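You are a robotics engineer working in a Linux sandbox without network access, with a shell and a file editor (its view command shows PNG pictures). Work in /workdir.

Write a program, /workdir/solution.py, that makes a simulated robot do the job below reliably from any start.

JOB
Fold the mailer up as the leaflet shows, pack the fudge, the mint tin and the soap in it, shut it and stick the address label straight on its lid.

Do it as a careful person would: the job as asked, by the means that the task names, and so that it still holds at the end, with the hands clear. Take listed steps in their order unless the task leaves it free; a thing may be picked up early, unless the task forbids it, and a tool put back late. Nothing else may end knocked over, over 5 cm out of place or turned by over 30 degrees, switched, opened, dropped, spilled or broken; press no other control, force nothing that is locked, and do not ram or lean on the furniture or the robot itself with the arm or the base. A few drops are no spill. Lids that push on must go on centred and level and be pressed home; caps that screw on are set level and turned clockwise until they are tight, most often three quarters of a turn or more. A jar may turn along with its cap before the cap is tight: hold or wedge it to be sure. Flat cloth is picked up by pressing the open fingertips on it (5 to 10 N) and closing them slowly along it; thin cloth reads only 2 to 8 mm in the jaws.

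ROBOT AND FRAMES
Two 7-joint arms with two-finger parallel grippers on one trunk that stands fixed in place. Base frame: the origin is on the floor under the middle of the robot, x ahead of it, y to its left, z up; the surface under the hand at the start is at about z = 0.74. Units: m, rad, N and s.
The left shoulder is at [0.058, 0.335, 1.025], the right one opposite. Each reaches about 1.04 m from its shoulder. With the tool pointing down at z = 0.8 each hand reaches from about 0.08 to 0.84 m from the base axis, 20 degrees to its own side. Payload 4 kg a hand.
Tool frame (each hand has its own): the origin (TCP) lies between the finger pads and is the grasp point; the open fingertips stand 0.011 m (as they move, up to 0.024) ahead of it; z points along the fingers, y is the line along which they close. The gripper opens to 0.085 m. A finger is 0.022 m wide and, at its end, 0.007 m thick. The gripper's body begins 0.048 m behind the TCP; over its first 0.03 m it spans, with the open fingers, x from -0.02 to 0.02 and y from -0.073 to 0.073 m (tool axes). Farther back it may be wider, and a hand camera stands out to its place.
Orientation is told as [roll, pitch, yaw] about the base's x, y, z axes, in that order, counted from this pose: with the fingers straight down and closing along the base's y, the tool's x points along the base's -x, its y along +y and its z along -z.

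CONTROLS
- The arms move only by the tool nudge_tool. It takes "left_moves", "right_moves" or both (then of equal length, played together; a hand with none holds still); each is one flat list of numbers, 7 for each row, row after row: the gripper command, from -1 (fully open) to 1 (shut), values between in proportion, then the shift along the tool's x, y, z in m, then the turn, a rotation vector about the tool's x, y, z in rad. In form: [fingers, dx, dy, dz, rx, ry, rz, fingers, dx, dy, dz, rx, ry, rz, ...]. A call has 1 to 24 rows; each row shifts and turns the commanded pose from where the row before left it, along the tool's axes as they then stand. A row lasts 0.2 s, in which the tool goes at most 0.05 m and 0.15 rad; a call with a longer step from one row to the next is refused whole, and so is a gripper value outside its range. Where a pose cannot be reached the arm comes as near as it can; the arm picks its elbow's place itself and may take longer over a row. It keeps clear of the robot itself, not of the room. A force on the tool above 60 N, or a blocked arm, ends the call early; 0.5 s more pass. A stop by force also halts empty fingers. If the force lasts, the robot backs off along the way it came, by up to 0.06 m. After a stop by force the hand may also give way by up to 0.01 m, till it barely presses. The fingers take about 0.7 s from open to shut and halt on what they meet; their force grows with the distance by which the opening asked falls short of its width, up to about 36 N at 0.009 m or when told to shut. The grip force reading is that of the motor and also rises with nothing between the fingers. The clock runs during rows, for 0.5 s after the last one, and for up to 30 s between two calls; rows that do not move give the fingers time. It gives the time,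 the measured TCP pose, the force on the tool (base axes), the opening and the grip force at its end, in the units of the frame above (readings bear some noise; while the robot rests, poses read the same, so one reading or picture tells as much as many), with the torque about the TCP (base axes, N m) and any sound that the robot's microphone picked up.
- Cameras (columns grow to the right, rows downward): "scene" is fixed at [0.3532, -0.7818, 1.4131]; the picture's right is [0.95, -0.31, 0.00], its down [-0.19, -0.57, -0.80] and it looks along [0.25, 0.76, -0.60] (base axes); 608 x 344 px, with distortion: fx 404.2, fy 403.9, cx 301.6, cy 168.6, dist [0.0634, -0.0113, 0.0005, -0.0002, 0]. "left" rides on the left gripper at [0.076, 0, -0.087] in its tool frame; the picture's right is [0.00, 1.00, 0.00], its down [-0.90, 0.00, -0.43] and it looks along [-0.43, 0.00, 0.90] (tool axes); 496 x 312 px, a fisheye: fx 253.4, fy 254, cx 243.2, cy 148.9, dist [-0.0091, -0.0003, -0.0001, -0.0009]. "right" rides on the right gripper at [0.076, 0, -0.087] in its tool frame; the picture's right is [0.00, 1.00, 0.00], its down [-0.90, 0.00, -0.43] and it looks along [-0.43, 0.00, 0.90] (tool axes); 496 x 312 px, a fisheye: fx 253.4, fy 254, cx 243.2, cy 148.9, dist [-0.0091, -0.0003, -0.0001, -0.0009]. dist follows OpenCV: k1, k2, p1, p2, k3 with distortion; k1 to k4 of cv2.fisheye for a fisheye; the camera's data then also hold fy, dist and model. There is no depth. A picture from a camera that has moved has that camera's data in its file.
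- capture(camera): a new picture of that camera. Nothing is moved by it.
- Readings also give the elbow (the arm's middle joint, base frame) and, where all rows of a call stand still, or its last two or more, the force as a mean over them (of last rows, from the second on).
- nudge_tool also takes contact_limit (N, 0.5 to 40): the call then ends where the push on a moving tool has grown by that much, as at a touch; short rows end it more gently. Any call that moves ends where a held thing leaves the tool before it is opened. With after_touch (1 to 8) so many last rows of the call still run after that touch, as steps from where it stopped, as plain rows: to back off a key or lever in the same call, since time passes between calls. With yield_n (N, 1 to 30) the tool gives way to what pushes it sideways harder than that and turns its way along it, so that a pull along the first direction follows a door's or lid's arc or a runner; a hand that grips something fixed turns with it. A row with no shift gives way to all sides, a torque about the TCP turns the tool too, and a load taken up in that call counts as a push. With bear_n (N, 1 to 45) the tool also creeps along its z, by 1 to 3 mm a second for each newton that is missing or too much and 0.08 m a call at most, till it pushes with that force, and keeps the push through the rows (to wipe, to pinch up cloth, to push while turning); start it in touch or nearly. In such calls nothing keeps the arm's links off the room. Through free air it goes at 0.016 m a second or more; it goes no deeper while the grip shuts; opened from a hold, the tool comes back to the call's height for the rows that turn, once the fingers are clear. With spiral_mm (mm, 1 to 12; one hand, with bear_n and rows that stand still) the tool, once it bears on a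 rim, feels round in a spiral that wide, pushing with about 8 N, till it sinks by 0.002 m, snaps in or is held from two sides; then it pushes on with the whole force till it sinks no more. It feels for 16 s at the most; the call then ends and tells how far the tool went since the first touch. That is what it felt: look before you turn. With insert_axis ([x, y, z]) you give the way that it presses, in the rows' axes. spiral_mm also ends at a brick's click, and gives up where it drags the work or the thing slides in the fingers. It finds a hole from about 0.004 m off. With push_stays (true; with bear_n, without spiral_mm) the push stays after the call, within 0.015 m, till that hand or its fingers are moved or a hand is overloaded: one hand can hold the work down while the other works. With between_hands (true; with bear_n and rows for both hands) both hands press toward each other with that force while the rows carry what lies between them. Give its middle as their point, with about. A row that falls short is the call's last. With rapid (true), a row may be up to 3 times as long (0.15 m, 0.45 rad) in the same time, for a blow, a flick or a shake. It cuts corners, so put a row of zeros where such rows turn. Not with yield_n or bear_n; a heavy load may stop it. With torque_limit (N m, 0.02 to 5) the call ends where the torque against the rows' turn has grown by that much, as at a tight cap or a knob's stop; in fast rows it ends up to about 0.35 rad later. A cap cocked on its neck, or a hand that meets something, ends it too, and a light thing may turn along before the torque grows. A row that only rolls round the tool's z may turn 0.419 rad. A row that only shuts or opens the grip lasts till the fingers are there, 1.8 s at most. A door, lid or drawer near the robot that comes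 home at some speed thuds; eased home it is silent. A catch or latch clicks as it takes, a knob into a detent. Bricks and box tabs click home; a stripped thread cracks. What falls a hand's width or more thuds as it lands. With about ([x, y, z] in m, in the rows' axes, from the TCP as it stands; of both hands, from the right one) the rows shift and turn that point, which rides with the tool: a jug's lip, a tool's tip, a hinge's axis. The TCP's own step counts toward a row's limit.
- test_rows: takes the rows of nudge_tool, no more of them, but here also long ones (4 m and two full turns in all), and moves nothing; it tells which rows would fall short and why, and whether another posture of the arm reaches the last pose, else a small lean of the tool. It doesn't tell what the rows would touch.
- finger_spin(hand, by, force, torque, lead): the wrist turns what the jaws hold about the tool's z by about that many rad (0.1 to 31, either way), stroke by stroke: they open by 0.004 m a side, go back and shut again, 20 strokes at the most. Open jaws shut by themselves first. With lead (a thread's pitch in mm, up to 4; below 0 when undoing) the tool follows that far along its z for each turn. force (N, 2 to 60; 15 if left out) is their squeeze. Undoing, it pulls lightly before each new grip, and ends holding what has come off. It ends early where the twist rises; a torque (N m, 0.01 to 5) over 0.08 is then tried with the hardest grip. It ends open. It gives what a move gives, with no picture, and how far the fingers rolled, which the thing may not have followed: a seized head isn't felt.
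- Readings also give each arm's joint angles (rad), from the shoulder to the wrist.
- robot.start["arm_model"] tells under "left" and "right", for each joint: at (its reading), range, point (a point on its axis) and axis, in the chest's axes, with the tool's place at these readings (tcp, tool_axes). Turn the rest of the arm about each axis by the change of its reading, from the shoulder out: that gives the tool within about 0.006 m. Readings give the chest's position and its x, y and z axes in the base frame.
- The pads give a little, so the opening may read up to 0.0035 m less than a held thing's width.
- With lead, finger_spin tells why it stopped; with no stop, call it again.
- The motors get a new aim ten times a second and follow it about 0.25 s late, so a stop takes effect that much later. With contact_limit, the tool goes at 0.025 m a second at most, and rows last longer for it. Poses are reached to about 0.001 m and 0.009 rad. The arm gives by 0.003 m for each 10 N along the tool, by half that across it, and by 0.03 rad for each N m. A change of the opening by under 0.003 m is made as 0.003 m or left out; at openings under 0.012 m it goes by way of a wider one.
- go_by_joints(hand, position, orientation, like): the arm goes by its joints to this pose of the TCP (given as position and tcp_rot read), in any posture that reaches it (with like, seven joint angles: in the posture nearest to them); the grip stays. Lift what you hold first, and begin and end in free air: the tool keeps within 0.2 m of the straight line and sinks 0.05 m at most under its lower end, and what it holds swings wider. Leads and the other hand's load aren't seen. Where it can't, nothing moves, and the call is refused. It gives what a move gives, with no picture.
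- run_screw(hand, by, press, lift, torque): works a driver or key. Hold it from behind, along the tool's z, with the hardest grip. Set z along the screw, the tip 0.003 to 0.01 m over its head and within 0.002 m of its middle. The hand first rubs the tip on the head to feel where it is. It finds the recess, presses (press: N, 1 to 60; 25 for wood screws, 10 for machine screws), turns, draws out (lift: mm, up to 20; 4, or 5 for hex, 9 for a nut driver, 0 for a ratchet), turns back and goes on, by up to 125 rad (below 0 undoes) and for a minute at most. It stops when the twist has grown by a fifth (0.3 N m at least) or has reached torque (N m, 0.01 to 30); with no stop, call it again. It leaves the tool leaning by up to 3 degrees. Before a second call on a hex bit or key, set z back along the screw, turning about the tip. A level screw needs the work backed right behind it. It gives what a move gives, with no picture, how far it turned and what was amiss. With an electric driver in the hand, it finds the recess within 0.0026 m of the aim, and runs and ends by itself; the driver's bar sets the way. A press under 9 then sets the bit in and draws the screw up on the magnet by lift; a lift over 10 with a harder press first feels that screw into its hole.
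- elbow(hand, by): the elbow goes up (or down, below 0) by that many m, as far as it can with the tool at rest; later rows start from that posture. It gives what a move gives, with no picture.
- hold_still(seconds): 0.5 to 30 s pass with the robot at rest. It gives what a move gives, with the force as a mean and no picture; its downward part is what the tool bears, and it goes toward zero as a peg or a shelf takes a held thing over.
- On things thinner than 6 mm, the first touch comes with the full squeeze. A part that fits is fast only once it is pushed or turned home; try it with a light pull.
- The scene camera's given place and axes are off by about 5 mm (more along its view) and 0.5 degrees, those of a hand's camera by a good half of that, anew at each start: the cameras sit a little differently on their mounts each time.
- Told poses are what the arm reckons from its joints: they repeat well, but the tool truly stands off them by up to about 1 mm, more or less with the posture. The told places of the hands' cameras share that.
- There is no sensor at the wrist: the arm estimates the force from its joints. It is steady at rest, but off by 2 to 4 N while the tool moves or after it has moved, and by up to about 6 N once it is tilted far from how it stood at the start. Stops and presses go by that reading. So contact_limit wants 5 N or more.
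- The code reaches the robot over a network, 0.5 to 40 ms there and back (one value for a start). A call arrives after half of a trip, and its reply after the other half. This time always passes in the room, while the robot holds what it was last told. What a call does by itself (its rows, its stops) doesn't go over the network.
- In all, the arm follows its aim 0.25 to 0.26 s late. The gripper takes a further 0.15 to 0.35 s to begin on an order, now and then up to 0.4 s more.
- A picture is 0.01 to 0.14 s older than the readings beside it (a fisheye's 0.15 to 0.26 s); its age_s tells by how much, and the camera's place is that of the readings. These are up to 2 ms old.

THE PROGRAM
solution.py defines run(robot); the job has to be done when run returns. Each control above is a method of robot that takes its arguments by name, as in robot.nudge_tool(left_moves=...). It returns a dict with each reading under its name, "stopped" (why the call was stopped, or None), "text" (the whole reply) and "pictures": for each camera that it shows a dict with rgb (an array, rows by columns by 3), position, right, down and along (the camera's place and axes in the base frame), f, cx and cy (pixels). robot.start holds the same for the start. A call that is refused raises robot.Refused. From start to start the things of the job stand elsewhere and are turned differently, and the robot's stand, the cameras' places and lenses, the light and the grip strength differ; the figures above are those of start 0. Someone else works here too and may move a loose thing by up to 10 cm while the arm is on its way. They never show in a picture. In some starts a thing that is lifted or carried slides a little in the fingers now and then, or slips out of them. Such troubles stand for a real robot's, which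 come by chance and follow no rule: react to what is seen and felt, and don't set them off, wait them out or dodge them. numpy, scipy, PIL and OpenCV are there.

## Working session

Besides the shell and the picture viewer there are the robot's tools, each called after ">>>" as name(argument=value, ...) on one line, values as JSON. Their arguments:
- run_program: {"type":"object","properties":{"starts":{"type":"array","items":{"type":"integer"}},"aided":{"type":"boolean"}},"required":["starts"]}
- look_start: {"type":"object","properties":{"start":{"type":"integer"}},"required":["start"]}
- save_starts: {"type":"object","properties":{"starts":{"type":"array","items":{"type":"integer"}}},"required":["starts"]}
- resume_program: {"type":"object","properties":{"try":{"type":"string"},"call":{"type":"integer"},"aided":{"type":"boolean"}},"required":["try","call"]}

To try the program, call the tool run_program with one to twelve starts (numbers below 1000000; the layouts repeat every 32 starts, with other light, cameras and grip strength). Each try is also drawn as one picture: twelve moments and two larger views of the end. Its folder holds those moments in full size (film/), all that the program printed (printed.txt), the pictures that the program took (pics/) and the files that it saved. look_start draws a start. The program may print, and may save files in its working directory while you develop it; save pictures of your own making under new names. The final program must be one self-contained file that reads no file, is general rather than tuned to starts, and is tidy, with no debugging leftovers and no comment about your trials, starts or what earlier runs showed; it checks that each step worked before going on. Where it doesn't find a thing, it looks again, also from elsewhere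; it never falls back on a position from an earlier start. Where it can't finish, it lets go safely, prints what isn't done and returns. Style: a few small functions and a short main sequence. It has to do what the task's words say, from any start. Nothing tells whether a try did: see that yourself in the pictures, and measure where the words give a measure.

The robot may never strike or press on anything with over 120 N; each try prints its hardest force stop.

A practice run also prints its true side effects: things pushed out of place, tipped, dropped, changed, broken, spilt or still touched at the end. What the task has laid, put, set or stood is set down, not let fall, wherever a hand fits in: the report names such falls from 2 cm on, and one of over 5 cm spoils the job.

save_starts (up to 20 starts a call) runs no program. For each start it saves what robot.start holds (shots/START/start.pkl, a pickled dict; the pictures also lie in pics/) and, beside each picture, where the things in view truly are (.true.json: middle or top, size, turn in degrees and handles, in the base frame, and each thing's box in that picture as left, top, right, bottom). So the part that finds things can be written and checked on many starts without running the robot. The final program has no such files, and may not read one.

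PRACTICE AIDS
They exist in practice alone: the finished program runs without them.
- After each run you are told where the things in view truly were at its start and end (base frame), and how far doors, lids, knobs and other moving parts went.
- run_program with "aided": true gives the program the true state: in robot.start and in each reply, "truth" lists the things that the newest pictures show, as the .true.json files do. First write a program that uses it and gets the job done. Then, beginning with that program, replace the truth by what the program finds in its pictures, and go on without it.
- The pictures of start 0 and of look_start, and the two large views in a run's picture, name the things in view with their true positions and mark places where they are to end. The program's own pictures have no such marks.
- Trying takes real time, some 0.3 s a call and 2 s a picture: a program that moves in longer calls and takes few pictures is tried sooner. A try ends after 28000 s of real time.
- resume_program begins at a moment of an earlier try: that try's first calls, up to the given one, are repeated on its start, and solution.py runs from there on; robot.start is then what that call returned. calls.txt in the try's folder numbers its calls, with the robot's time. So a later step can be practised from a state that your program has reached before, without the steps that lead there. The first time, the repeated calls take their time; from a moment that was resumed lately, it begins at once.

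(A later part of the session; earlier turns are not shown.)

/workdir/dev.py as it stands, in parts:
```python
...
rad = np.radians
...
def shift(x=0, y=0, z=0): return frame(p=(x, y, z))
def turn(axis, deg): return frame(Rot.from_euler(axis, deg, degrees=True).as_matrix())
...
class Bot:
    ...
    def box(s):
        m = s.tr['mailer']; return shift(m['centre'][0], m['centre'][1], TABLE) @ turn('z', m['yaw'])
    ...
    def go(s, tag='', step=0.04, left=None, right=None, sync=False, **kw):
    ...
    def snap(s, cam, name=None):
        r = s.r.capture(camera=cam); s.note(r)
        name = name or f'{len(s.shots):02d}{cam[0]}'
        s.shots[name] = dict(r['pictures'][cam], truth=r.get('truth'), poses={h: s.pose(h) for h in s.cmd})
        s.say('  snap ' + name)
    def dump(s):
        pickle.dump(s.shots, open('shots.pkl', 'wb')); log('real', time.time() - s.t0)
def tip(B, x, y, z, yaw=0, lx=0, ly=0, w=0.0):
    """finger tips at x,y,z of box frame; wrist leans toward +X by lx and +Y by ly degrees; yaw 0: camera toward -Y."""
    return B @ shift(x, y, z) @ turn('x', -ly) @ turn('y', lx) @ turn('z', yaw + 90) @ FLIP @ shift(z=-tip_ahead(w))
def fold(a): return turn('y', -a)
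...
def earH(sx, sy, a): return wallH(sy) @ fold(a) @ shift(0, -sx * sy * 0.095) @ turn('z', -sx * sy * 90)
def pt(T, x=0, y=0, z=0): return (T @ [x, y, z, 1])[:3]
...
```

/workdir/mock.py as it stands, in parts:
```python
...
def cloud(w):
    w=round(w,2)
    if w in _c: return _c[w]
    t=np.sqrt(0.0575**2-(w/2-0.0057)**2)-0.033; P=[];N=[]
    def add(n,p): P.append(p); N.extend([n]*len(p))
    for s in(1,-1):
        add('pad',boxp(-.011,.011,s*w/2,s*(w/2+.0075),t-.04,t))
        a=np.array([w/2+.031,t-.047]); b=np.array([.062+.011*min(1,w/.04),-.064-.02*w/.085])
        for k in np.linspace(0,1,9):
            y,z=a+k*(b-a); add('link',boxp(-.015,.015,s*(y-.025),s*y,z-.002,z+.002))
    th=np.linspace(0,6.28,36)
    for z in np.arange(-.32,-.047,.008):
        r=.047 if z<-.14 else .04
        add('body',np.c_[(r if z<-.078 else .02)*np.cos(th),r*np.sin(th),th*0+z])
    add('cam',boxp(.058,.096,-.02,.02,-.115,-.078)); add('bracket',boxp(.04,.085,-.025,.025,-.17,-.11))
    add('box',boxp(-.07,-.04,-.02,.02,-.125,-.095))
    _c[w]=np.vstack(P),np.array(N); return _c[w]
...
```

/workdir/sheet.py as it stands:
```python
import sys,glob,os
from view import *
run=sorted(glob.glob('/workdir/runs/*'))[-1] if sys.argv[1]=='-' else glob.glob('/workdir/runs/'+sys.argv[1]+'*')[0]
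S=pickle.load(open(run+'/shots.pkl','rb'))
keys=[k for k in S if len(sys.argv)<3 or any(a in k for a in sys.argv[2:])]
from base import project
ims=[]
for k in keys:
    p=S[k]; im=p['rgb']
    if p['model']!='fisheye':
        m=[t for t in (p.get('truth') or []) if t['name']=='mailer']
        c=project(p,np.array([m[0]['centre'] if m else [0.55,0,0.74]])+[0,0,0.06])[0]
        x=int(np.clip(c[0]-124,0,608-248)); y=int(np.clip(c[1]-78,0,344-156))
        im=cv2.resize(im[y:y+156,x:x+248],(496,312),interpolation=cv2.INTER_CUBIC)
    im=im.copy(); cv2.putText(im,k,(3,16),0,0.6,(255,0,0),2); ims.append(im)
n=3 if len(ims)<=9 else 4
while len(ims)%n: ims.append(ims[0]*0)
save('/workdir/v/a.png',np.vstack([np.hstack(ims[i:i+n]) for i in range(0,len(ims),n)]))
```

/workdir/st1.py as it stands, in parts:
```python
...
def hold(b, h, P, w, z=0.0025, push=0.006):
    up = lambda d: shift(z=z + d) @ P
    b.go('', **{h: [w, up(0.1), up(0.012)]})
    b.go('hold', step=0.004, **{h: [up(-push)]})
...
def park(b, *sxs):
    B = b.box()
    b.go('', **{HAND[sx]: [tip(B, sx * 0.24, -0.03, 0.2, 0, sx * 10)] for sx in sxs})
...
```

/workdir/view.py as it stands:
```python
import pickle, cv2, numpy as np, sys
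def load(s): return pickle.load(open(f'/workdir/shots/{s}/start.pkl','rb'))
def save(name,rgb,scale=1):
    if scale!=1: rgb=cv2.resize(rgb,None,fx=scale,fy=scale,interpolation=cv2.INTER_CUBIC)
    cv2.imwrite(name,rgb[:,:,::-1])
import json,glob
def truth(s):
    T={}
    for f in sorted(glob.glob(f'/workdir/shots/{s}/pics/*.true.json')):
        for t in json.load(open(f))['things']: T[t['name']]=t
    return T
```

```bash
cd /workdir && ./lg | cut -c1-200; python3 sheet.py -
```

```text
hold t6 l:e0.8,-0.8,5.7 F0,0,5 w69 | (0.497, -0.001, -93.0, 0)
down t11 r:e-0.5,-0.3,0.6 F0,0,1 w0 | (0.497, 0.0, -93.0, 0)
in t13 r:e-3.5,0.0,-0.0 F-5,-1,2 w0
lifted t17 r:e-0.3,0.0,-0.1 F-0,-0,-0 w0 | (0.5, 0.002, -91.0, 0)
over t20 r:e-0.5,-0.2,-0.3 F-1,-0,-0 w0
wait8 t29
back t31 r:e-0.3,0.3,0.4 F1,1,-1 w0
   >> stopped in row 3 (left hand): the held thing left the tool; the commanded pose is now the measured one
hold t46 r:e0.3,0.8,4.0 F-1,-2,9 w0 | (0.497, 0.011, -92.0, 0)
down t48 l:e-0.5,0.1,0.4 F-1,1,2 w0
in t50 l:e-0.0,1.4,0.3 F-1,3,0 w0
lifted t54 l:e0.3,-2.1,15.2 F-5,4,21 w0 | (0.498, 0.01, -93.0, 0) Lbe=88
off t55 l:e-0.7,0.2,-0.2 F-0,-1,-1 w0 Lbe=42
pre t57 l:e-0.1,0.5,1.4 F0,3,1 w25
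at t58 l:e0.2,0.9,2.0 F-0,5,2 w25
grip t60 l:e-0.6,-0.8,0.1 F-1,1,-1 w3 | (0.498, 0.011, -93.0, 0) Lbe=45
a45 t66 l:e-0.2,0.5,0.9 F0,1,-0 w3 | (0.499, 0.012, -92.0, 1) B=42 Lbe=20
a90 t68 l:e-0.5,0.3,0.1 F3,2,-1 w3 | (0.496, 0.013, -93.0, 1) B=88 Lbe=-1
a152 t70 l:e0.6,0.5,3.5 F3,2,5 w7 | (0.492, 0.012, -93.0, 1) B=141 Lbe=-17
wait8 t79 | (0.491, 0.011, -93.0, 3) B=146 Lbe=-23 Lfe=3 Lo=3
ret t81 l:e-0.1,1.0,-0.0 F-0,2,-1 w3 | (0.483, 0.022, -102.0, 4) B=90 Lbe=8
open t82 l:e-0.1,0.5,0.6 F-0,2,1 w40 | (0.483, 0.022, -102.0, 0) B=84 Lbe=5 Lo=0
out t84 l:e-1.0,0.7,0.5 F0,1,-0 w40
hold t94 r:e1.2,2.2,5.0 F1,1,9 w52 | (0.484, 0.023, -102.0, 0) Rbe=-9
e90 t100 l:e0.2,1.3,0.0 F3,4,-1 w0 B=88 Lbe=85
e150 t102 l:e-0.8,0.5,0.2 F-0,3,-0 w0 B=78 Lbe=138
wait8 t111
rel t113 l:e0.5,0.1,-0.1 F-2,0,-2 w0
e90 t119 l:e0.4,0.3,0.3 F0,3,-2 w0 Lbe=80
e150 t121 l:e0.5,1.3,0.0 F1,2,-2 w0
wait8 t129
rel t132 l:e0.2,-0.1,-0.8 F-1,1,-2 w0
  snap 00l t134
hold t143 l:e-0.1,0.3,5.4 F-1,2,11 w51
e90 t150 r:e-0.4,0.4,-0.5 F1,-2,-2 w0 | (0.478, 0.042, -109.0, 0) B=58 Rbe=-6
e150 t152 r:e0.3,0.8,-0.2 F-2,-2,-0 w0
wait8 t160
rel t163 r:e1.5,1.0,-0.8 F0,0,-0 w0
e90 t169 r:e0.9,0.7,0.0 F0,-2,-1 w0
e150 t170 r:e0.7,0.1,-0.6 F2,-3,-0 w0
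wait8 t179
rel t181 r:e0.5,-0.1,-0.0 F1,-0,-1 w0
  snap 01r t183
  snap 02l t187 | (0.477, 0.042, -109.0, 0)
  snap 03r t187
  snap 04s t187
real 219.0216519832611
```

View /workdir/v/a.png

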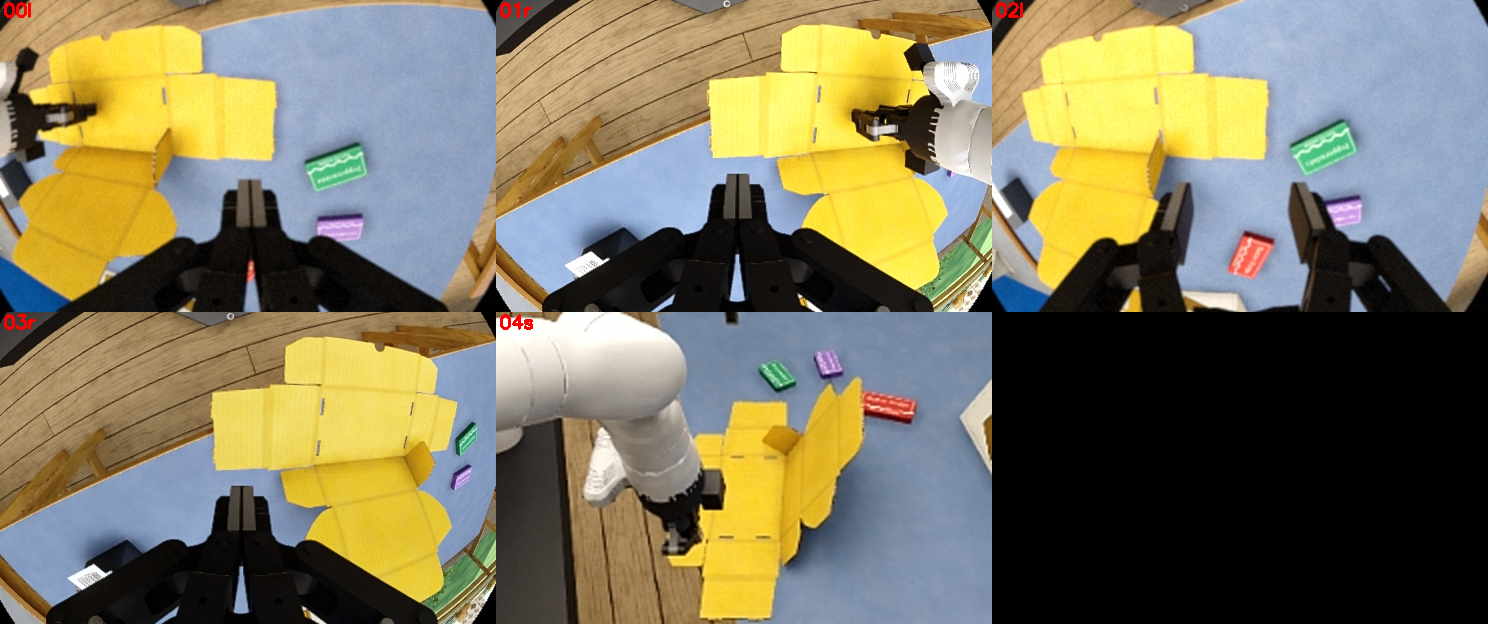

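```bash
cd /workdir && grep -n "" runs/012_start15/calls.txt | sed -n 50,58p | cut -c1-120; cat > e6.py <<'EOF'
def run(robot):
    b = Bot(robot); B = b.box(); sx=1; sy=1; h='right'
    def Q(a, r=0.038, out=0.0):
        p = pt(earH(sx, sy, 82) @ fold(a), r, 0, -0.010)
        az = -sx * np.interp(a, [0, 150], [0, 25 if sy > 0 else 0])
        return B @ shift(p[0], p[1], 0.035) @ turn('z', az) @ tip(np.eye(4), 0, 0, 0, 0, sx * 55) @ shift(z=-out)
    b.snap(h)
    for k,P in enumerate([Q(-35,out=0.1),Q(-35),Q(0),Q(20),Q(40),Q(60),Q(80)]):
        b.go(f's{k}', right=[P]); b.snap(h)
    b.snap('left')
    b.dump()
EOF
./mk st1.py e6.py
```

```text
50:50 136.1 s nudge_tool
51:51 137.8 s nudge_tool
52:52 141.9 s nudge_tool
53:53 143.4 s nudge_tool
54:54 146.9 s nudge_tool
55:55 149.9 s nudge_tool
56:56 151.6 s nudge_tool
57:57 160.1 s hold_still
58:58 162.8 s nudge_tool
```

>>> resume_program(try="012_start15", call=53, aided=true)

```text
start 15: the program ran to its end; ended at 151 s after 16 calls; force stops 0; side effects: post box is still touched; post box right back ear is still touched; picture: runs/013_start15/film.png
truly, at the start (base frame, m): mailer middle [0.496, 0.001, 0.741], turned -93.0 degrees; fudge middle [0.788, 0.176, 0.748], turned -34.0 degrees; mailer inside top [0.5, 0.0, 0.743], turned -93.0 degrees; mint tin middle [0.607, 0.335, 0.748], turned -76.0 degrees; soap middle [0.72, 0.339, 0.748], turned -93.0 degrees; address label middle [0.537, -0.445, 0.816], turned -80.0 degrees; mailer left inner wall middle [0.507, 0.209, 0.741], turned to 0.0 degrees (shut 90.0, open 0.0); mailer left wall top middle [0.505, 0.171, 0.741], turned to 0.0 degrees (shut 90.0, open 0.0); mailer left outer wall middle [0.503, 0.133, 0.741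], turned to -0.0 degrees (shut 90.0, open 0.0); mailer left back ear middle [0.594, 0.117, 0.741], turned to 0.0 degrees (shut 90.0, open 0.0); mailer left front ear middle [0.41, 0.126, 0.741], turned to -0.0 degrees (shut 90.0, open 0.0); mailer right front ear middle [0.398, -0.116, 0.741], turned to -0.0 degrees (shut 90.0, open 0.0); mailer right outer wall middle [0.49, -0.132, 0.741], turned to -0.0 degrees (shut 90.0, open 0.0); mailer right wall top middle [0.488, -0.17, 0.741], turned to 0.0 degrees (shut 90.0, open 0.0); mailer right inner wall middle [0.486, -0.207, 0.741], turned to 0.0 degrees (shut 90.0, open 0.0); mailer left lid wing middle [0.687, 0.104, 0.741], turned to 0.0 degrees (shut 90.0, open 0.0)
truly, at the end (base frame, m): mailer middle [0.486, 0.028, 0.741], turned -99.0 degrees; fudge middle [0.788, 0.176, 0.748], turned -34.0 degrees; mailer inside top [0.49, 0.028, 0.743], turned -99.0 degrees; mint tin middle [0.607, 0.335, 0.748], turned -76.0 degrees; soap middle [0.72, 0.339, 0.748], turned -93.0 degrees; address label middle [0.537, -0.445, 0.816], turned -80.0 degrees; mailer right back ear middle [0.501, -0.078, 0.774], turned to 74.5 degrees (shut 90.0, open 0.0); mailer right outer wall middle [0.465, -0.103, 0.742], turned to 0.0 degrees (shut 90.0, open 0.0); mailer right wall top middle [0.459, -0.141, 0.742], turned to 0.0 degrees (shut 90.0, open 0.0); mailer back wall middle [0.543, 0.019, 0.776], turned to 92.3 degrees (shut 90.0, open 0.0); mailer front wall middle [0.394, 0.043, 0.742], turned to 0.9 degrees (shut 90.0, open 0.0); mailer right inner wall middle [0.453, -0.177, 0.742], turned to 0.0 degrees (shut 90.0, open 0.0); mailer right lid wing middle [0.52, -0.092, 0.868], turned to 1.4 degrees (shut 90.0,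 open 0.0); mailer left back ear middle [0.533, 0.121, 0.774], turned to 80.0 degrees (shut 90.0, open 0.0); mailer right front ear middle [0.376, -0.077, 0.742], turned to 0.9 degrees (shut 90.0, open 0.0); mailer lid middle [0.539, 0.02, 0.868], turned to 0.3 degrees (shut 90.0, open 0.0)
truly, parts that move: mailer left inner wall turns from 90 (shut) to 0 (open) degrees: 0 at the start, 0 to 0.8 on the way, 0.7 at the end; mailer left wall top turns from 90 (shut) to 0 (open) degrees: 0 at the start, 0 to 1.1 on the way, 1 at the end; mailer left outer wall turns from 90 (shut) to 0 (open) degrees: -0 at the start, -0 to 3.2 on the way, -0 at the end; mailer left back ear turns from 90 (shut) to 0 (open) degrees: 0 at the start, -22.8 to 137.5 on the way, 80 at the end; mailer left front ear turns from 90 (shut) to 0 (open) degrees: -0 at the start, -0.1 to 2.9 on the way, 1.2 at the end; mailer right front ear turns from 90 (shut) to 0 (open) degrees: -0 at the start, -0 to 1.3 on the way, 0.9 at the end; mailer right outer wall turns from 90 (shut) to 0 (open) degrees: -0 at the start, -0 to 0.4 on the way, 0 at the end; mailer right wall top turns from 90 (shut) to 0 (open) degrees: 0 at the start, 0 to 0.2 on the way, 0 at the end
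```

```bash
cd /workdir && ./lg | cut -c1-200; python3 sheet.py -
```

```text
  snap 00r t143 | (0.484, 0.023, -102.0, 0) B=76 Lbe=80 Rbe=-9
s0 t146 r:e-0.1,-0.2,-0.4 F-0,0,0 w51 | (0.484, 0.022, -102.0, 0)
  snap 01r t146
s1 t147 r:e2.9,-4.2,3.2 F2,-10,6 w53 | (0.486, 0.028, -99.0, 0)
  snap 02r t147
s2 t148 r:e0.7,2.2,4.4 F2,-1,10 w54 B=92 Rbe=-1
  snap 03r t148
s3 t148 r:e1.7,0.8,2.4 F3,-2,6 w53 Rbe=16
  snap 04r t148
s4 t149 r:e1.0,0.4,1.7 F3,-2,3 w52 Rbe=36
  snap 05r t149
s5 t150 r:e-0.1,0.4,0.6 F1,-3,1 w52 Rbe=56
  snap 06r t150
s6 t151 r:e-0.8,-0.6,0.3 F1,-2,3 w52 Rbe=74
  snap 07r t151
  snap 08l t151
real 11.636866092681885
```

View /workdir/v/a.png

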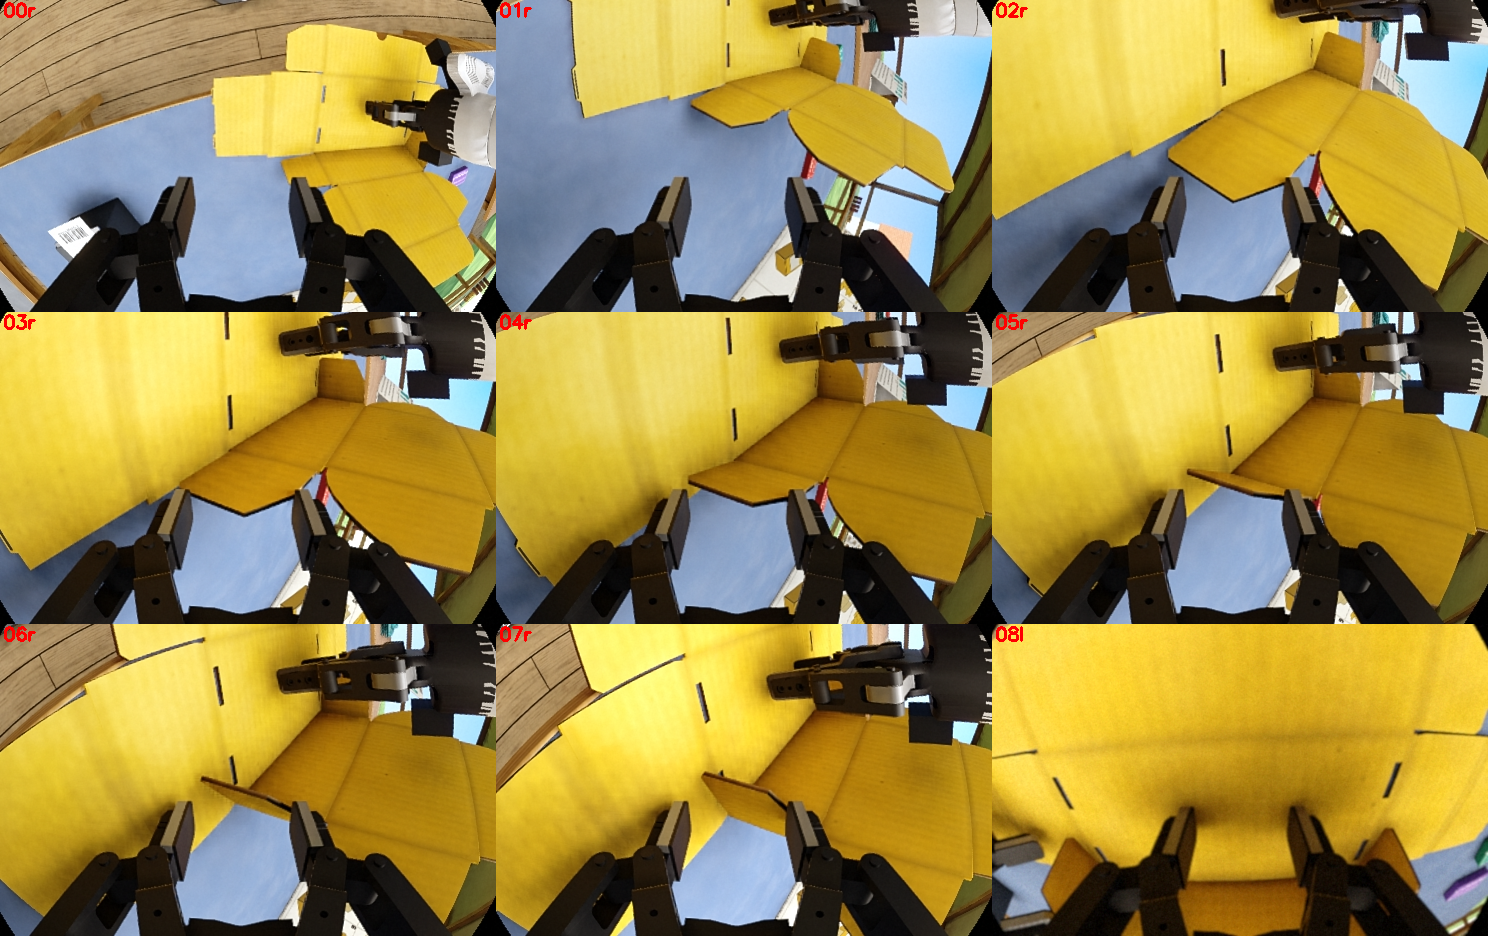

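```bash
cd /workdir && python3 - <<'EOF'
s=open('e6.py').read()
s=s.replace("    b.snap(h)\n    for k,P in enumerate([Q(-35,out=0.1),Q(-35),Q(0),Q(20),Q(40),Q(60),Q(80)]):","    b.go('app', right=[0.0,Q(-35,out=0.1),Q(-35)]); b.snap(h)\n    for k,P in enumerate([Q(-15),Q(0),Q(20),Q(40),Q(70)]):").replace("    b.snap('left')\n","")
open('e6.py','w').write(s)
EOF
./mk st1.py e6.py
```

```text
(no output)
```

>>> resume_program(try="012_start15", call=53, aided=true)

```text
start 15: the program ran to its end; ended at 151 s after 12 calls; force stops 0; side effects: post box is still touched; picture: runs/014_start15/film.png
truly, at the start (base frame, m): mailer middle [0.496, 0.001, 0.741], turned -93.0 degrees; fudge middle [0.788, 0.176, 0.748], turned -34.0 degrees; mailer inside top [0.5, 0.0, 0.743], turned -93.0 degrees; mint tin middle [0.607, 0.335, 0.748], turned -76.0 degrees; soap middle [0.72, 0.339, 0.748], turned -93.0 degrees; address label middle [0.537, -0.445, 0.816], turned -80.0 degrees; mailer left inner wall middle [0.507, 0.209, 0.741], turned to 0.0 degrees (shut 90.0, open 0.0); mailer left wall top middle [0.505, 0.171, 0.741], turned to 0.0 degrees (shut 90.0, open 0.0); mailer left outer wall middle [0.503, 0.133, 0.741], turned to -0.0 degrees (shut 90.0, open 0.0); mailer left back ear middle [0.594, 0.117, 0.741], turned to 0.0 degrees (shut 90.0, open 0.0); mailer left front ear middle [0.41, 0.126, 0.741], turned to -0.0 degrees (shut 90.0, open 0.0); mailer right front ear middle [0.398, -0.116, 0.741], turned to -0.0 degrees (shut 90.0, open 0.0); mailer right outer wall middle [0.49, -0.132, 0.741], turned to -0.0 degrees (shut 90.0, open 0.0); mailer right wall top middle [0.488, -0.17, 0.741], turned to 0.0 degrees (shut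 90.0, open 0.0); mailer right inner wall middle [0.486, -0.207, 0.741], turned to 0.0 degrees (shut 90.0, open 0.0); mailer left lid wing middle [0.687, 0.104, 0.741], turned to 0.0 degrees (shut 90.0, open 0.0)
truly, at the end (base frame, m): mailer middle [0.484, 0.03, 0.741], turned -100.0 degrees; fudge middle [0.788, 0.176, 0.748], turned -34.0 degrees; mailer inside top [0.487, 0.03, 0.743], turned -100.0 degrees; mint tin middle [0.607, 0.335, 0.748], turned -76.0 degrees; soap middle [0.72, 0.339, 0.748], turned -93.0 degrees; address label middle [0.537, -0.445, 0.816], turned -80.0 degrees; mailer right outer wall middle [0.461, -0.101, 0.742], turned to 0.0 degrees (shut 90.0, open 0.0); mailer right wall top middle [0.455, -0.138, 0.742], turned to 0.1 degrees (shut 90.0, open 0.0); mailer right back ear middle [0.541, -0.102, 0.768], turned to -7.4 degrees (shut 90.0, open 0.0); mailer right inner wall middle [0.449, -0.175, 0.742], turned to 0.0 degrees (shut 90.0, open 0.0); mailer front wall middle [0.392, 0.046, 0.742], turned to 0.9 degrees (shut 90.0, open 0.0); mailer back wall middle [0.559, 0.018, 0.771], turned to 59.8 degrees (shut 90.0, open 0.0); mailer left back ear middle [0.553, 0.12, 0.783], turned to 79.9 degrees (shut 90.0, open 0.0); mailer right front ear middle [0.372, -0.074, 0.742], turned to 0.9 degrees (shut 90.0, open 0.0); mailer right lid wing middle [0.586, -0.101, 0.851], turned to 0.3 degrees (shut 90.0, open 0.0); mailer left outer wall middle [0.506, 0.162, 0.742], turned to 0.0 degrees (shut 90.0, open 0.0)
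truly, parts that move: mailer left inner wall turns from 90 (shut) to 0 (open) degrees: 0 at the start, 0 to 0 on the way, 0 at the end; mailer left wall top turns from 90 (shut) to 0 (open) degrees: 0 at the start, 0 to 1 on the way, 1 at the end; mailer left outer wall turns from 90 (shut) to 0 (open) degrees: -0 at the start, -0 to 0.2 on the way, 0 at the end; mailer left back ear turns from 90 (shut) to 0 (open) degrees: 0 at the start, 0 to 80.1 on the way, 79.9 at the end; mailer left front ear turns from 90 (shut) to 0 (open) degrees: -0 at the start, -0 to 1.3 on the way, 1.2 at the end; mailer right front ear turns from 90 (shut) to 0 (open) degrees: -0 at the start, -0 to 1 on the way, 0.9 at the end; mailer right outer wall turns from 90 (shut) to 0 (open) degrees: -0 at the start, -0 to -0 on the way, 0 at the end; mailer right wall top turns from 90 (shut) to 0 (open) degrees: 0 at the start, 0 to 0.1 on the way, 0.1 at the end
```

```bash
cd /workdir && ./lg | cut -c1-200; python3 sheet.py -
```

```text
app t147 r:e-1.3,2.0,-0.8 F0,-1,-1 w0 | (0.483, 0.031, -100.0, 0) B=41 Lbe=80 Rbe=-4
  snap 00r t147 | (0.484, 0.031, -100.0, 0)
s0 t148 r:e-0.8,0.1,-0.2 F1,0,-0 w0 B=56 Rbe=-7
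  snap 01r t148
s1 t148 r:e-0.5,-0.5,0.2 F1,0,-0 w0 B=59
  snap 02r t148
s2 t150 r:e-0.7,0.4,-0.3 F2,-2,-0 w0
  snap 03r t150
s3 t150 r:e-0.3,0.3,-0.1 F2,-0,-1 w0 | (0.484, 0.03, -100.0, 0)
  snap 04r t150
s4 t151 r:e-0.8,-0.3,-0.5 F1,-1,-1 w0
  snap 05r t151
real 10.97831416130066
```

View /workdir/v/a.png

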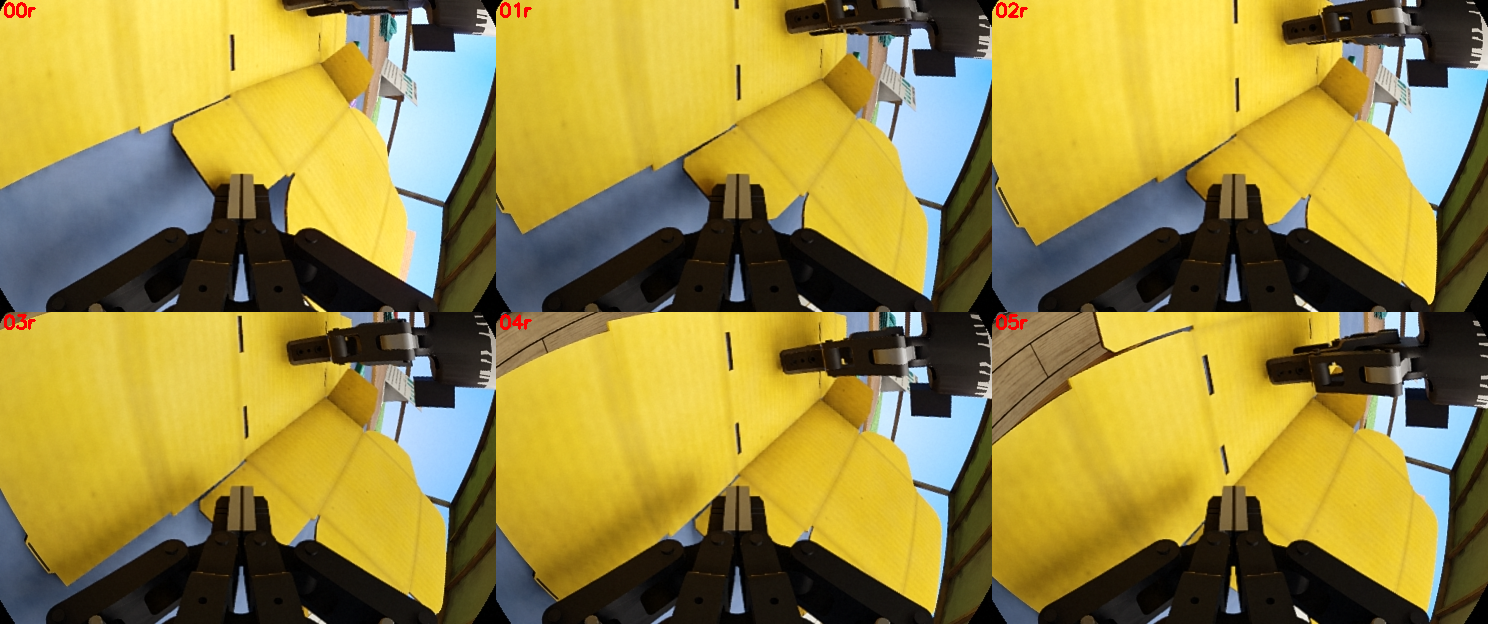

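```bash
cd /workdir && sed -i "s/boxp(-.015,.015,s\*(y-.025)/boxp(-.019,.019,s*(y-.025)/" mock.py && cat > e7.py <<'EOF'
def run(robot):
    b = Bot(robot); B = b.box()
    park(b, -1, 1)
    hold(b, 'left', tip(B, -0.03, 0.03, 0, 0, 0, 20, w=0.07), 0.07, z=0.006, push=0.012)
    for yaw, half in ((0, 0.011), (-180, 0.011), (-270, 0.0075)):
        for d in (0.0015, 0.003, 0.005):
            B = b.box()
            Q = lambda a, r, dz=0: tip(B, 0.07, -0.059 - half - r * np.cos(rad(a)), r * np.sin(rad(a)) + dz - 0.0015, yaw)
            if d == 0.0015 and yaw:
                b.go('', right=[tip(B, 0.2, -0.1, 0.1, yaw + 90), tip(B, 0.2, -0.1, 0.1, yaw)])
            b.go('', right=[0.0, Q(0, 0.078, 0.03), Q(0, 0.078, 0.01)])
            b.go('down', step=0.004, right=[Q(0, 0.078)])
            b.go(f'in {yaw} {d}', step=0.003, right=[Q(0, 0.068 - d)])
            b.go('  8', right=[Q(a, 0.068 - d) for a in (4, 8)])
            b.go('  20', right=[Q(a, 0.068 - d) for a in (12, 16, 20)])
            b.go('  off', right=[Q(20, 0.085)])
    b.dump()
EOF
./mk st1.py e7.py; python3 mock.py 0.496 0.001 -93
```

```text
time 74.10000000000028
```

>>> run_program(starts=[15,28], aided=true)

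```text
start 15: the program ran to its end; ended at 80 s after 59 calls; force stops 0; side effects: post box is still touched; picture: runs/015_start15/film.png
truly, at the start (base frame, m): mailer middle [0.496, 0.001, 0.741], turned -93.0 degrees; fudge middle [0.788, 0.176, 0.748], turned -34.0 degrees; mailer inside top [0.5, 0.0, 0.743], turned -93.0 degrees; mint tin middle [0.607, 0.335, 0.748], turned -76.0 degrees; soap middle [0.72, 0.339, 0.748], turned -93.0 degrees; address label middle [0.537, -0.445, 0.816], turned -80.0 degrees; mailer left inner wall middle [0.507, 0.209, 0.741], turned to 0.0 degrees (shut 90.0, open 0.0); mailer left wall top middle [0.505, 0.171, 0.741], turned to 0.0 degrees (shut 90.0, open 0.0); mailer left outer wall middle [0.503, 0.133, 0.741], turned to -0.0 degrees (shut 90.0, open 0.0); mailer left back ear middle [0.594, 0.117, 0.741], turned to 0.0 degrees (shut 90.0, open 0.0); mailer left front ear middle [0.41, 0.126, 0.741], turned to -0.0 degrees (shut 90.0, open 0.0); mailer right front ear middle [0.398, -0.116, 0.741], turned to -0.0 degrees (shut 90.0, open 0.0); mailer right outer wall middle [0.49, -0.132, 0.741], turned to -0.0 degrees (shut 90.0, open 0.0); mailer right wall top middle [0.488, -0.17, 0.741], turned to 0.0 degrees (shut 90.0, open 0.0); mailer right inner wall middle [0.486, -0.207, 0.741], turned to 0.0 degrees (shut 90.0, open 0.0); mailer left lid wing middle [0.687, 0.104, 0.741], turned to 0.0 degrees (shut 90.0, open 0.0)
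truly, at the end (base frame, m): mailer middle [0.507, -0.006, 0.741], turned -87.0 degrees; fudge middle [0.788, 0.176, 0.748], turned -34.0 degrees; mailer inside top [0.511, -0.005, 0.743], turned -87.0 degrees; mint tin middle [0.607, 0.335, 0.748], turned -76.0 degrees; soap middle [0.72, 0.339, 0.748], turned -93.0 degrees; address label middle [0.537, -0.445, 0.816], turned -80.0 degrees; mailer back wall middle [0.601, -0.001, 0.742], turned to 0.0 degrees (shut 90.0, open 0.0); mailer right front ear middle [0.421, -0.131, 0.742], turned to 0.0 degrees (shut 90.0, open 0.0); mailer front wall middle [0.414, -0.01, 0.741], turned to -0.0 degrees (shut 90.0, open 0.0); mailer left outer wall middle [0.501, 0.127, 0.742], turned to 0.0 degrees (shut 90.0, open 0.0); mailer left back ear middle [0.594, 0.12, 0.742], turned to 0.0 degrees (shut 90.0, open 0.0); mailer left wall top middle [0.499, 0.165, 0.742], turned to -0.0 degrees (shut 90.0, open 0.0); mailer left front ear middle [0.409, 0.111, 0.742], turned to 0.0 degrees (shut 90.0, open 0.0); mailer lid middle [0.693, 0.004, 0.742], turned to -0.0 degrees (shut 90.0, open 0.0); mailer right back ear middle [0.606, -0.122, 0.742], turned to 0.0 degrees (shut 90.0, open 0.0); mailer right outer wall middle [0.514, -0.138, 0.742], turned to 0.0 degrees (shut 90.0, open 0.0)
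truly, parts that move: mailer left inner wall turns from 90 (shut) to 0 (open) degrees: 0 at the start, 0 to 0 on the way, 0 at the end; mailer left wall top turns from 90 (shut) to 0 (open) degrees: 0 at the start, 0 to 0 on the way, -0 at the end; mailer left outer wall turns from 90 (shut) to 0 (open) degrees: -0 at the start, -0 to -0 on the way, 0 at the end; mailer left back ear turns from 90 (shut) to 0 (open) degrees: 0 at the start, 0 to 0 on the way, 0 at the end; mailer left front ear turns from 90 (shut) to 0 (open) degrees: -0 at the start, -0 to -0 on the way, 0 at the end; mailer right front ear turns from 90 (shut) to 0 (open) degrees: -0 at the start, -0 to -0 on the way, 0 at the end; mailer right outer wall turns from 90 (shut) to 0 (open) degrees: -0 at the start, -0 to -0 on the way, 0 at the end; mailer right wall top turns from 90 (shut) to 0 (open) degrees: 0 at the start, 0 to 0 on the way, -0 at the end

start 28: the program ran to its end; ended at 88 s after 60 calls; force stops 0; side effects: post box is still touched; picture: runs/015_start28/film.png
truly, at the start (base frame, m): mailer middle [0.549, -0.076, 0.741], turned -91.0 degrees; fudge middle [0.7, 0.194, 0.748], turned -53.0 degrees; mailer inside top [0.553, -0.076, 0.743], turned -91.0 degrees; mint tin middle [0.514, 0.283, 0.748], turned 151.0 degrees; soap middle [0.485, 0.404, 0.748], turned 100.0 degrees; address label middle [0.487, -0.401, 0.816], turned -122.0 degrees; mailer right outer wall middle [0.546, -0.209, 0.741], turned to -0.0 degrees (shut 90.0, open 0.0); mailer right front ear middle [0.454, -0.195, 0.741], turned to -0.0 degrees (shut 90.0, open 0.0); mailer right wall top middle [0.545, -0.247, 0.741], turned to 0.0 degrees (shut 90.0, open 0.0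); mailer right inner wall middle [0.545, -0.284, 0.741], turned to 0.0 degrees (shut 90.0, open 0.0); mailer right back ear middle [0.639, -0.199, 0.741], turned to 0.0 degrees (shut 90.0, open 0.0); mailer front wall middle [0.456, -0.074, 0.741], turned to 0.0 degrees (shut 90.0, open 0.0); label feeder middle [0.515, -0.419, 0.777], turned -122.0 degrees; mailer left inner wall middle [0.554, 0.132, 0.741], turned to 0.0 degrees (shut 90.0, open 0.0); mailer back wall middle [0.643, -0.078, 0.741], turned to -0.0 degrees (shut 90.0, open 0.0); mailer left wall top middle [0.553, 0.095, 0.741], turned to 0.0 degrees (shut 90.0, open 0.0)
truly, at the end (base frame, m): mailer middle [0.56, -0.081, 0.741], turned -86.0 degrees; fudge middle [0.7, 0.194, 0.748], turned -53.0 degrees; mailer inside top [0.564, -0.081, 0.743], turned -86.0 degrees; mint tin middle [0.514, 0.283, 0.748], turned 151.0 degrees; soap middle [0.485, 0.404, 0.748], turned 100.0 degrees; address label middle [0.487, -0.401, 0.816], turned -122.0 degrees; mailer back wall middle [0.653, -0.075, 0.741], turned to -0.0 degrees (shut 90.0, open 0.0); mailer right front ear middle [0.477, -0.209, 0.742], turned to -0.0 degrees (shut 90.0, open 0.0); mailer front wall middle [0.467, -0.088, 0.742], turned to -0.0 degrees (shut 90.0, open 0.0); mailer left outer wall middle [0.55, 0.051, 0.742], turned to 0.0 degrees (shut 90.0, open 0.0); mailer left back ear middle [0.643, 0.046, 0.742], turned to 0.0 degrees (shut 90.0, open 0.0); mailer left wall top middle [0.548, 0.089, 0.742], turned to -0.0 degrees (shut 90.0, open 0.0); mailer left front ear middle [0.459, 0.033, 0.741], turned to -0.0 degrees (shut 90.0, open 0.0); mailer lid middle [0.745, -0.068, 0.742], turned to 0.0 degrees (shut 90.0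, open 0.0); mailer right back ear middle [0.661, -0.196, 0.742], turned to 0.0 degrees (shut 90.0, open 0.0); mailer right outer wall middle [0.57, -0.214, 0.742], turned to 0.0 degrees (shut 90.0, open 0.0)
truly, parts that move: mailer right outer wall turns from 90 (shut) to 0 (open) degrees: -0 at the start, -0 to -0 on the way, 0 at the end; mailer right front ear turns from 90 (shut) to 0 (open) degrees: -0 at the start, -0 to -0 on the way, -0 at the end; mailer right wall top turns from 90 (shut) to 0 (open) degrees: 0 at the start, 0 to 0 on the way, 0 at the end; mailer right inner wall turns from 90 (shut) to 0 (open) degrees: 0 at the start, 0 to 0 on the way, -0 at the end; mailer right back ear turns from 90 (shut) to 0 (open) degrees: 0 at the start, 0 to 0 on the way, 0 at the end; mailer front wall turns from 90 (shut) to 0 (open) degrees: 0 at the start, 0 to 4.7 on the way, -0 at the end; mailer left inner wall turns from 90 (shut) to 0 (open) degrees: 0 at the start, 0 to 0 on the way, 0 at the end; mailer back wall turns from 90 (shut) to 0 (open) degrees: -0 at the start, -0 to -0 on the way, -0 at the end
```

```bash
cd /workdir && for d in runs/015*; do echo $d; grep -v "^  off.*w0$" $d/log.txt | cut -c1-150; done
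```

```text
runs/015_start15
hold t7 l:e-0.5,-0.5,11.1 F-6,2,19 w72 | (0.496, 0.001, -93.0, 0)
down t11 r:e-0.6,-0.2,-0.3 F1,-0,1 w0
in 0 0.0015 t13 r:e-1.6,-0.4,0.7 F-4,0,0 w0 | (0.497, 0.001, -93.0, 0)
  8 t14 r:e-0.6,-0.0,0.1 F-1,1,-1 w0 | (0.497, 0.0, -93.0, 0)
  20 t15 r:e-0.6,-0.4,0.2 F-1,-1,-1 w0
down t18 r:e-1.3,0.6,-0.5 F-1,-0,0 w0
in 0 0.003 t19 r:e-2.2,-0.5,-0.3 F-4,-1,2 w0 | (0.498, 0.0, -92.0, 0)
  8 t20 r:e-0.2,0.2,0.6 F-1,-0,-2 w0
  20 t22 r:e-0.9,-0.2,0.1 F-0,1,-2 w0
down t24 r:e-0.7,-0.1,-0.1 F-1,-0,1 w0
in 0 0.005 t26 r:e-3.1,-0.6,-0.3 F-7,0,1 w0 | (0.5, -0.001, -91.0, 0)
  8 t27 r:e-3.0,-0.6,-2.0 F-4,-1,-2 w0 F=5
  20 t28 r:e0.1,0.2,0.1 F0,-0,-1 w0 | (0.5, -0.002, -91.0, 0) F=1
  off t29 r:e-0.5,-0.4,-0.3 F0,-0,-1 w0 | (0.501, -0.002, -91.0, 0)
down t37 r:e-0.2,0.0,-0.0 F1,-0,1 w0
in -180 0.0015 t38 r:e-2.1,-0.3,-0.3 F-4,-0,-0 w0
  8 t39 r:e0.3,0.1,-0.4 F-1,-0,-1 w0
  20 t40 r:e0.1,-0.3,-0.5 F-1,0,-2 w0
down t44 r:e-0.3,-0.1,-0.0 F-1,-0,1 w0
in -180 0.003 t45 r:e-2.2,-0.2,-1.0 F-6,-1,1 w0 | (0.502, -0.002, -90.0, 0)
  8 t46 r:e-1.2,-1.1,-1.5 F-3,0,-2 w0 | (0.502, -0.003, -90.0, 0) F=5
  20 t47 r:e0.2,0.6,0.1 F-1,-0,-1 w0 F=1
down t51 r:e-0.0,-0.3,-0.1 F-1,0,0 w0
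in -180 0.005 t52 r:e-3.2,-0.8,-1.5 F-8,0,1 w0 | (0.504, -0.003, -89.0, 0)
  8 t53 r:e-2.6,-1.0,-2.2 F-4,-2,-2 w0 | (0.504, -0.004, -89.0, 0) F=5
  20 t55 r:e0.0,0.3,-0.4 F-1,-0,-2 w0 | (0.505, -0.004, -89.0, 0) F=0
down t62 r:e0.3,-0.1,-0.0 F1,-0,0 w0
in -270 0.0015 t64 r:e-0.4,-0.3,-0.3 F-3,-1,1 w0
  8 t65 r:e1.1,-0.3,-0.2 F-0,-0,-2 w0
  20 t66 r:e0.5,0.5,-0.2 F-0,0,-0 w0
down t69 r:e0.3,0.1,0.1 F1,-0,1 w0
in -270 0.003 t70 r:e-1.4,-0.3,-0.7 F-4,-1,0 w0
  8 t71 r:e-1.3,-0.6,-1.9 F-3,0,-3 w0 | (0.505, -0.004, -88.0, 0) F=6
  20 t72 r:e0.9,0.0,0.3 F0,0,-2 w0 | (0.506, -0.005, -88.0, 0) F=0
down t75 r:e0.7,-0.4,-0.3 F-0,-0,0 w0
in -270 0.005 t77 r:e-3.9,-0.6,-0.7 F-7,-2,3 w0
  8 t78 r:e-2.2,-1.4,-1.9 F-5,-3,-2 w0 | (0.507, -0.005, -88.0, 0) F=6
  20 t79 r:e1.2,-0.2,-0.1 F-0,-0,-1 w0 | (0.507, -0.006, -87.0, 0) F=-0
real 89.12931036949158
runs/015_start28
   >> left hand out of reach, approached as far as the arm can: row 8 (row 8: joint 4 at its end (1 is at the shoulder); short by 0.011 m and 0.017 ra
hold t13 l:e0.2,0.3,11.9 F-4,1,15 w72 | (0.55, -0.076, -91.0, 0)
down t18 r:e-0.0,0.3,1.8 F-1,0,5 w0
in 0 0.0015 t20 r:e-2.4,0.7,1.7 F-5,1,6 w0
  8 t21 r:e0.9,-0.3,-0.4 F-1,-0,-0 w0 | (0.551, -0.077, -91.0, 0)
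  20 t22 r:e0.3,-0.2,0.0 F1,0,-1 w0
down t25 r:e-0.6,0.2,1.6 F-0,0,5 w0
in 0 0.003 t26 r:e-3.2,0.4,1.9 F-5,1,6 w0
  8 t28 r:e0.5,0.0,-0.2 F-0,0,-0 w0 | (0.552, -0.077, -90.0, 0)
  20 t29 r:e0.1,-0.5,0.1 F0,2,-1 w0
down t32 r:e-0.0,0.0,1.8 F-1,-1,6 w0
in 0 0.005 t34 r:e-4.5,0.0,1.9 F-10,2,7 w0 | (0.553, -0.077, -90.0, 0)
  8 t35 r:e-2.3,-1.0,-1.0 F-5,0,0 w0 | (0.555, -0.078, -89.0, 0) F=4
  20 t36 r:e0.1,0.1,0.4 F-1,1,-1 w0 F=1
down t45 r:e-0.0,-0.4,1.5 F-1,-0,6 w0
in -180 0.0015 t46 r:e-2.4,0.1,1.5 F-6,0,6 w0
  8 t47 r:e0.6,-0.4,-0.2 F-0,1,-0 w0 | (0.555, -0.079, -89.0, 0)
  20 t48 r:e0.3,0.0,0.0 F-1,1,-0 w0
down t52 r:e-0.0,-0.2,1.7 F-3,0,5 w0
in -180 0.003 t53 r:e-2.9,0.0,1.7 F-6,-1,6 w0
  8 t54 r:e-1.9,-0.3,-1.9 F-2,-1,-1 w0 | (0.556, -0.079, -88.0, 0) F=4
  20 t55 r:e1.0,-0.1,-0.1 F0,1,-0 w0 F=1
down t58 r:e0.5,0.0,1.6 F-1,-1,4 w0
in -180 0.005 t60 r:e-4.9,0.1,1.7 F-9,-0,8 w0 | (0.557, -0.079, -88.0, 0)
  8 t61 r:e0.8,-0.0,-0.7 F0,0,-0 w0 | (0.558, -0.08, -87.0, 0)
  20 t62 r:e0.4,-0.2,0.2 F-0,1,-0 w0
down t70 r:e1.0,-0.1,1.4 F-1,0,6 w0
in -270 0.0015 t71 r:e-1.1,0.4,1.5 F-5,1,5 w0
  8 t72 r:e1.1,-0.5,0.0 F0,-0,-0 w0
  20 t73 r:e0.8,0.4,-0.1 F-1,0,-0 w0
down t77 r:e0.8,-0.0,1.3 F-2,-0,4 w0
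in -270 0.003 t78 r:e-2.0,0.1,1.5 F-6,-0,6 w0
  8 t79 r:e-1.1,-0.9,-2.0 F-3,-0,-2 w0 | (0.559, -0.081, -87.0, 0) F=5
  20 t80 r:e0.8,0.2,-0.2 F-1,0,-0 w0 F=-0
down t84 r:e0.8,-0.0,1.3 F-1,0,5 w0
in -270 0.005 t85 r:e-3.2,0.1,1.3 F-8,-1,8 w0
  8 t86 r:e-2.3,-1.2,-2.2 F-5,-1,-1 w0 | (0.56, -0.081, -86.0, 0) F=4
  20 t87 r:e2.0,-0.0,-0.6 F-0,0,-1 w0 F=-0
real 103.76123571395874
```

```bash
cd /workdir && cat > e7.py <<'EOF'
def run(robot):
    b = Bot(robot); B = b.box()
    park(b, -1, 1)
    hold(b, 'left', tip(B, 0.031, 0.035, 0, 0, -35), 0.0, z=0.0068, push=0.017)
    for yaw, half in ((0, 0.011),):
        for d in (0.003, 0.005, 0.007, 0.009, 0.012):
            B = b.box()
            Q = lambda a, r, dz=0: tip(B, 0.025, -0.059 - half - r * np.cos(rad(a)), r * np.sin(rad(a)) + dz - 0.001, yaw)
            b.go('', right=[0.0, Q(0, 0.078, 0.03), Q(0, 0.078, 0.01)])
            b.go('down', step=0.004, right=[Q(0, 0.078)])
            b.go(f'in {yaw} {d}', step=0.003, right=[Q(0, 0.068 - d)])
            for a in (5, 10, 15, 20): b.go(f'  {a}', right=[Q(a, 0.068 - d)])
            b.go('  off', right=[Q(20, 0.085)])
    b.dump()
EOF
./mk st1.py e7.py; python3 mock.py 0.496 0.001 -93
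```

```text
'hold' hold:154 run:208  LOW left 9 link
time 44.700000000000045
```

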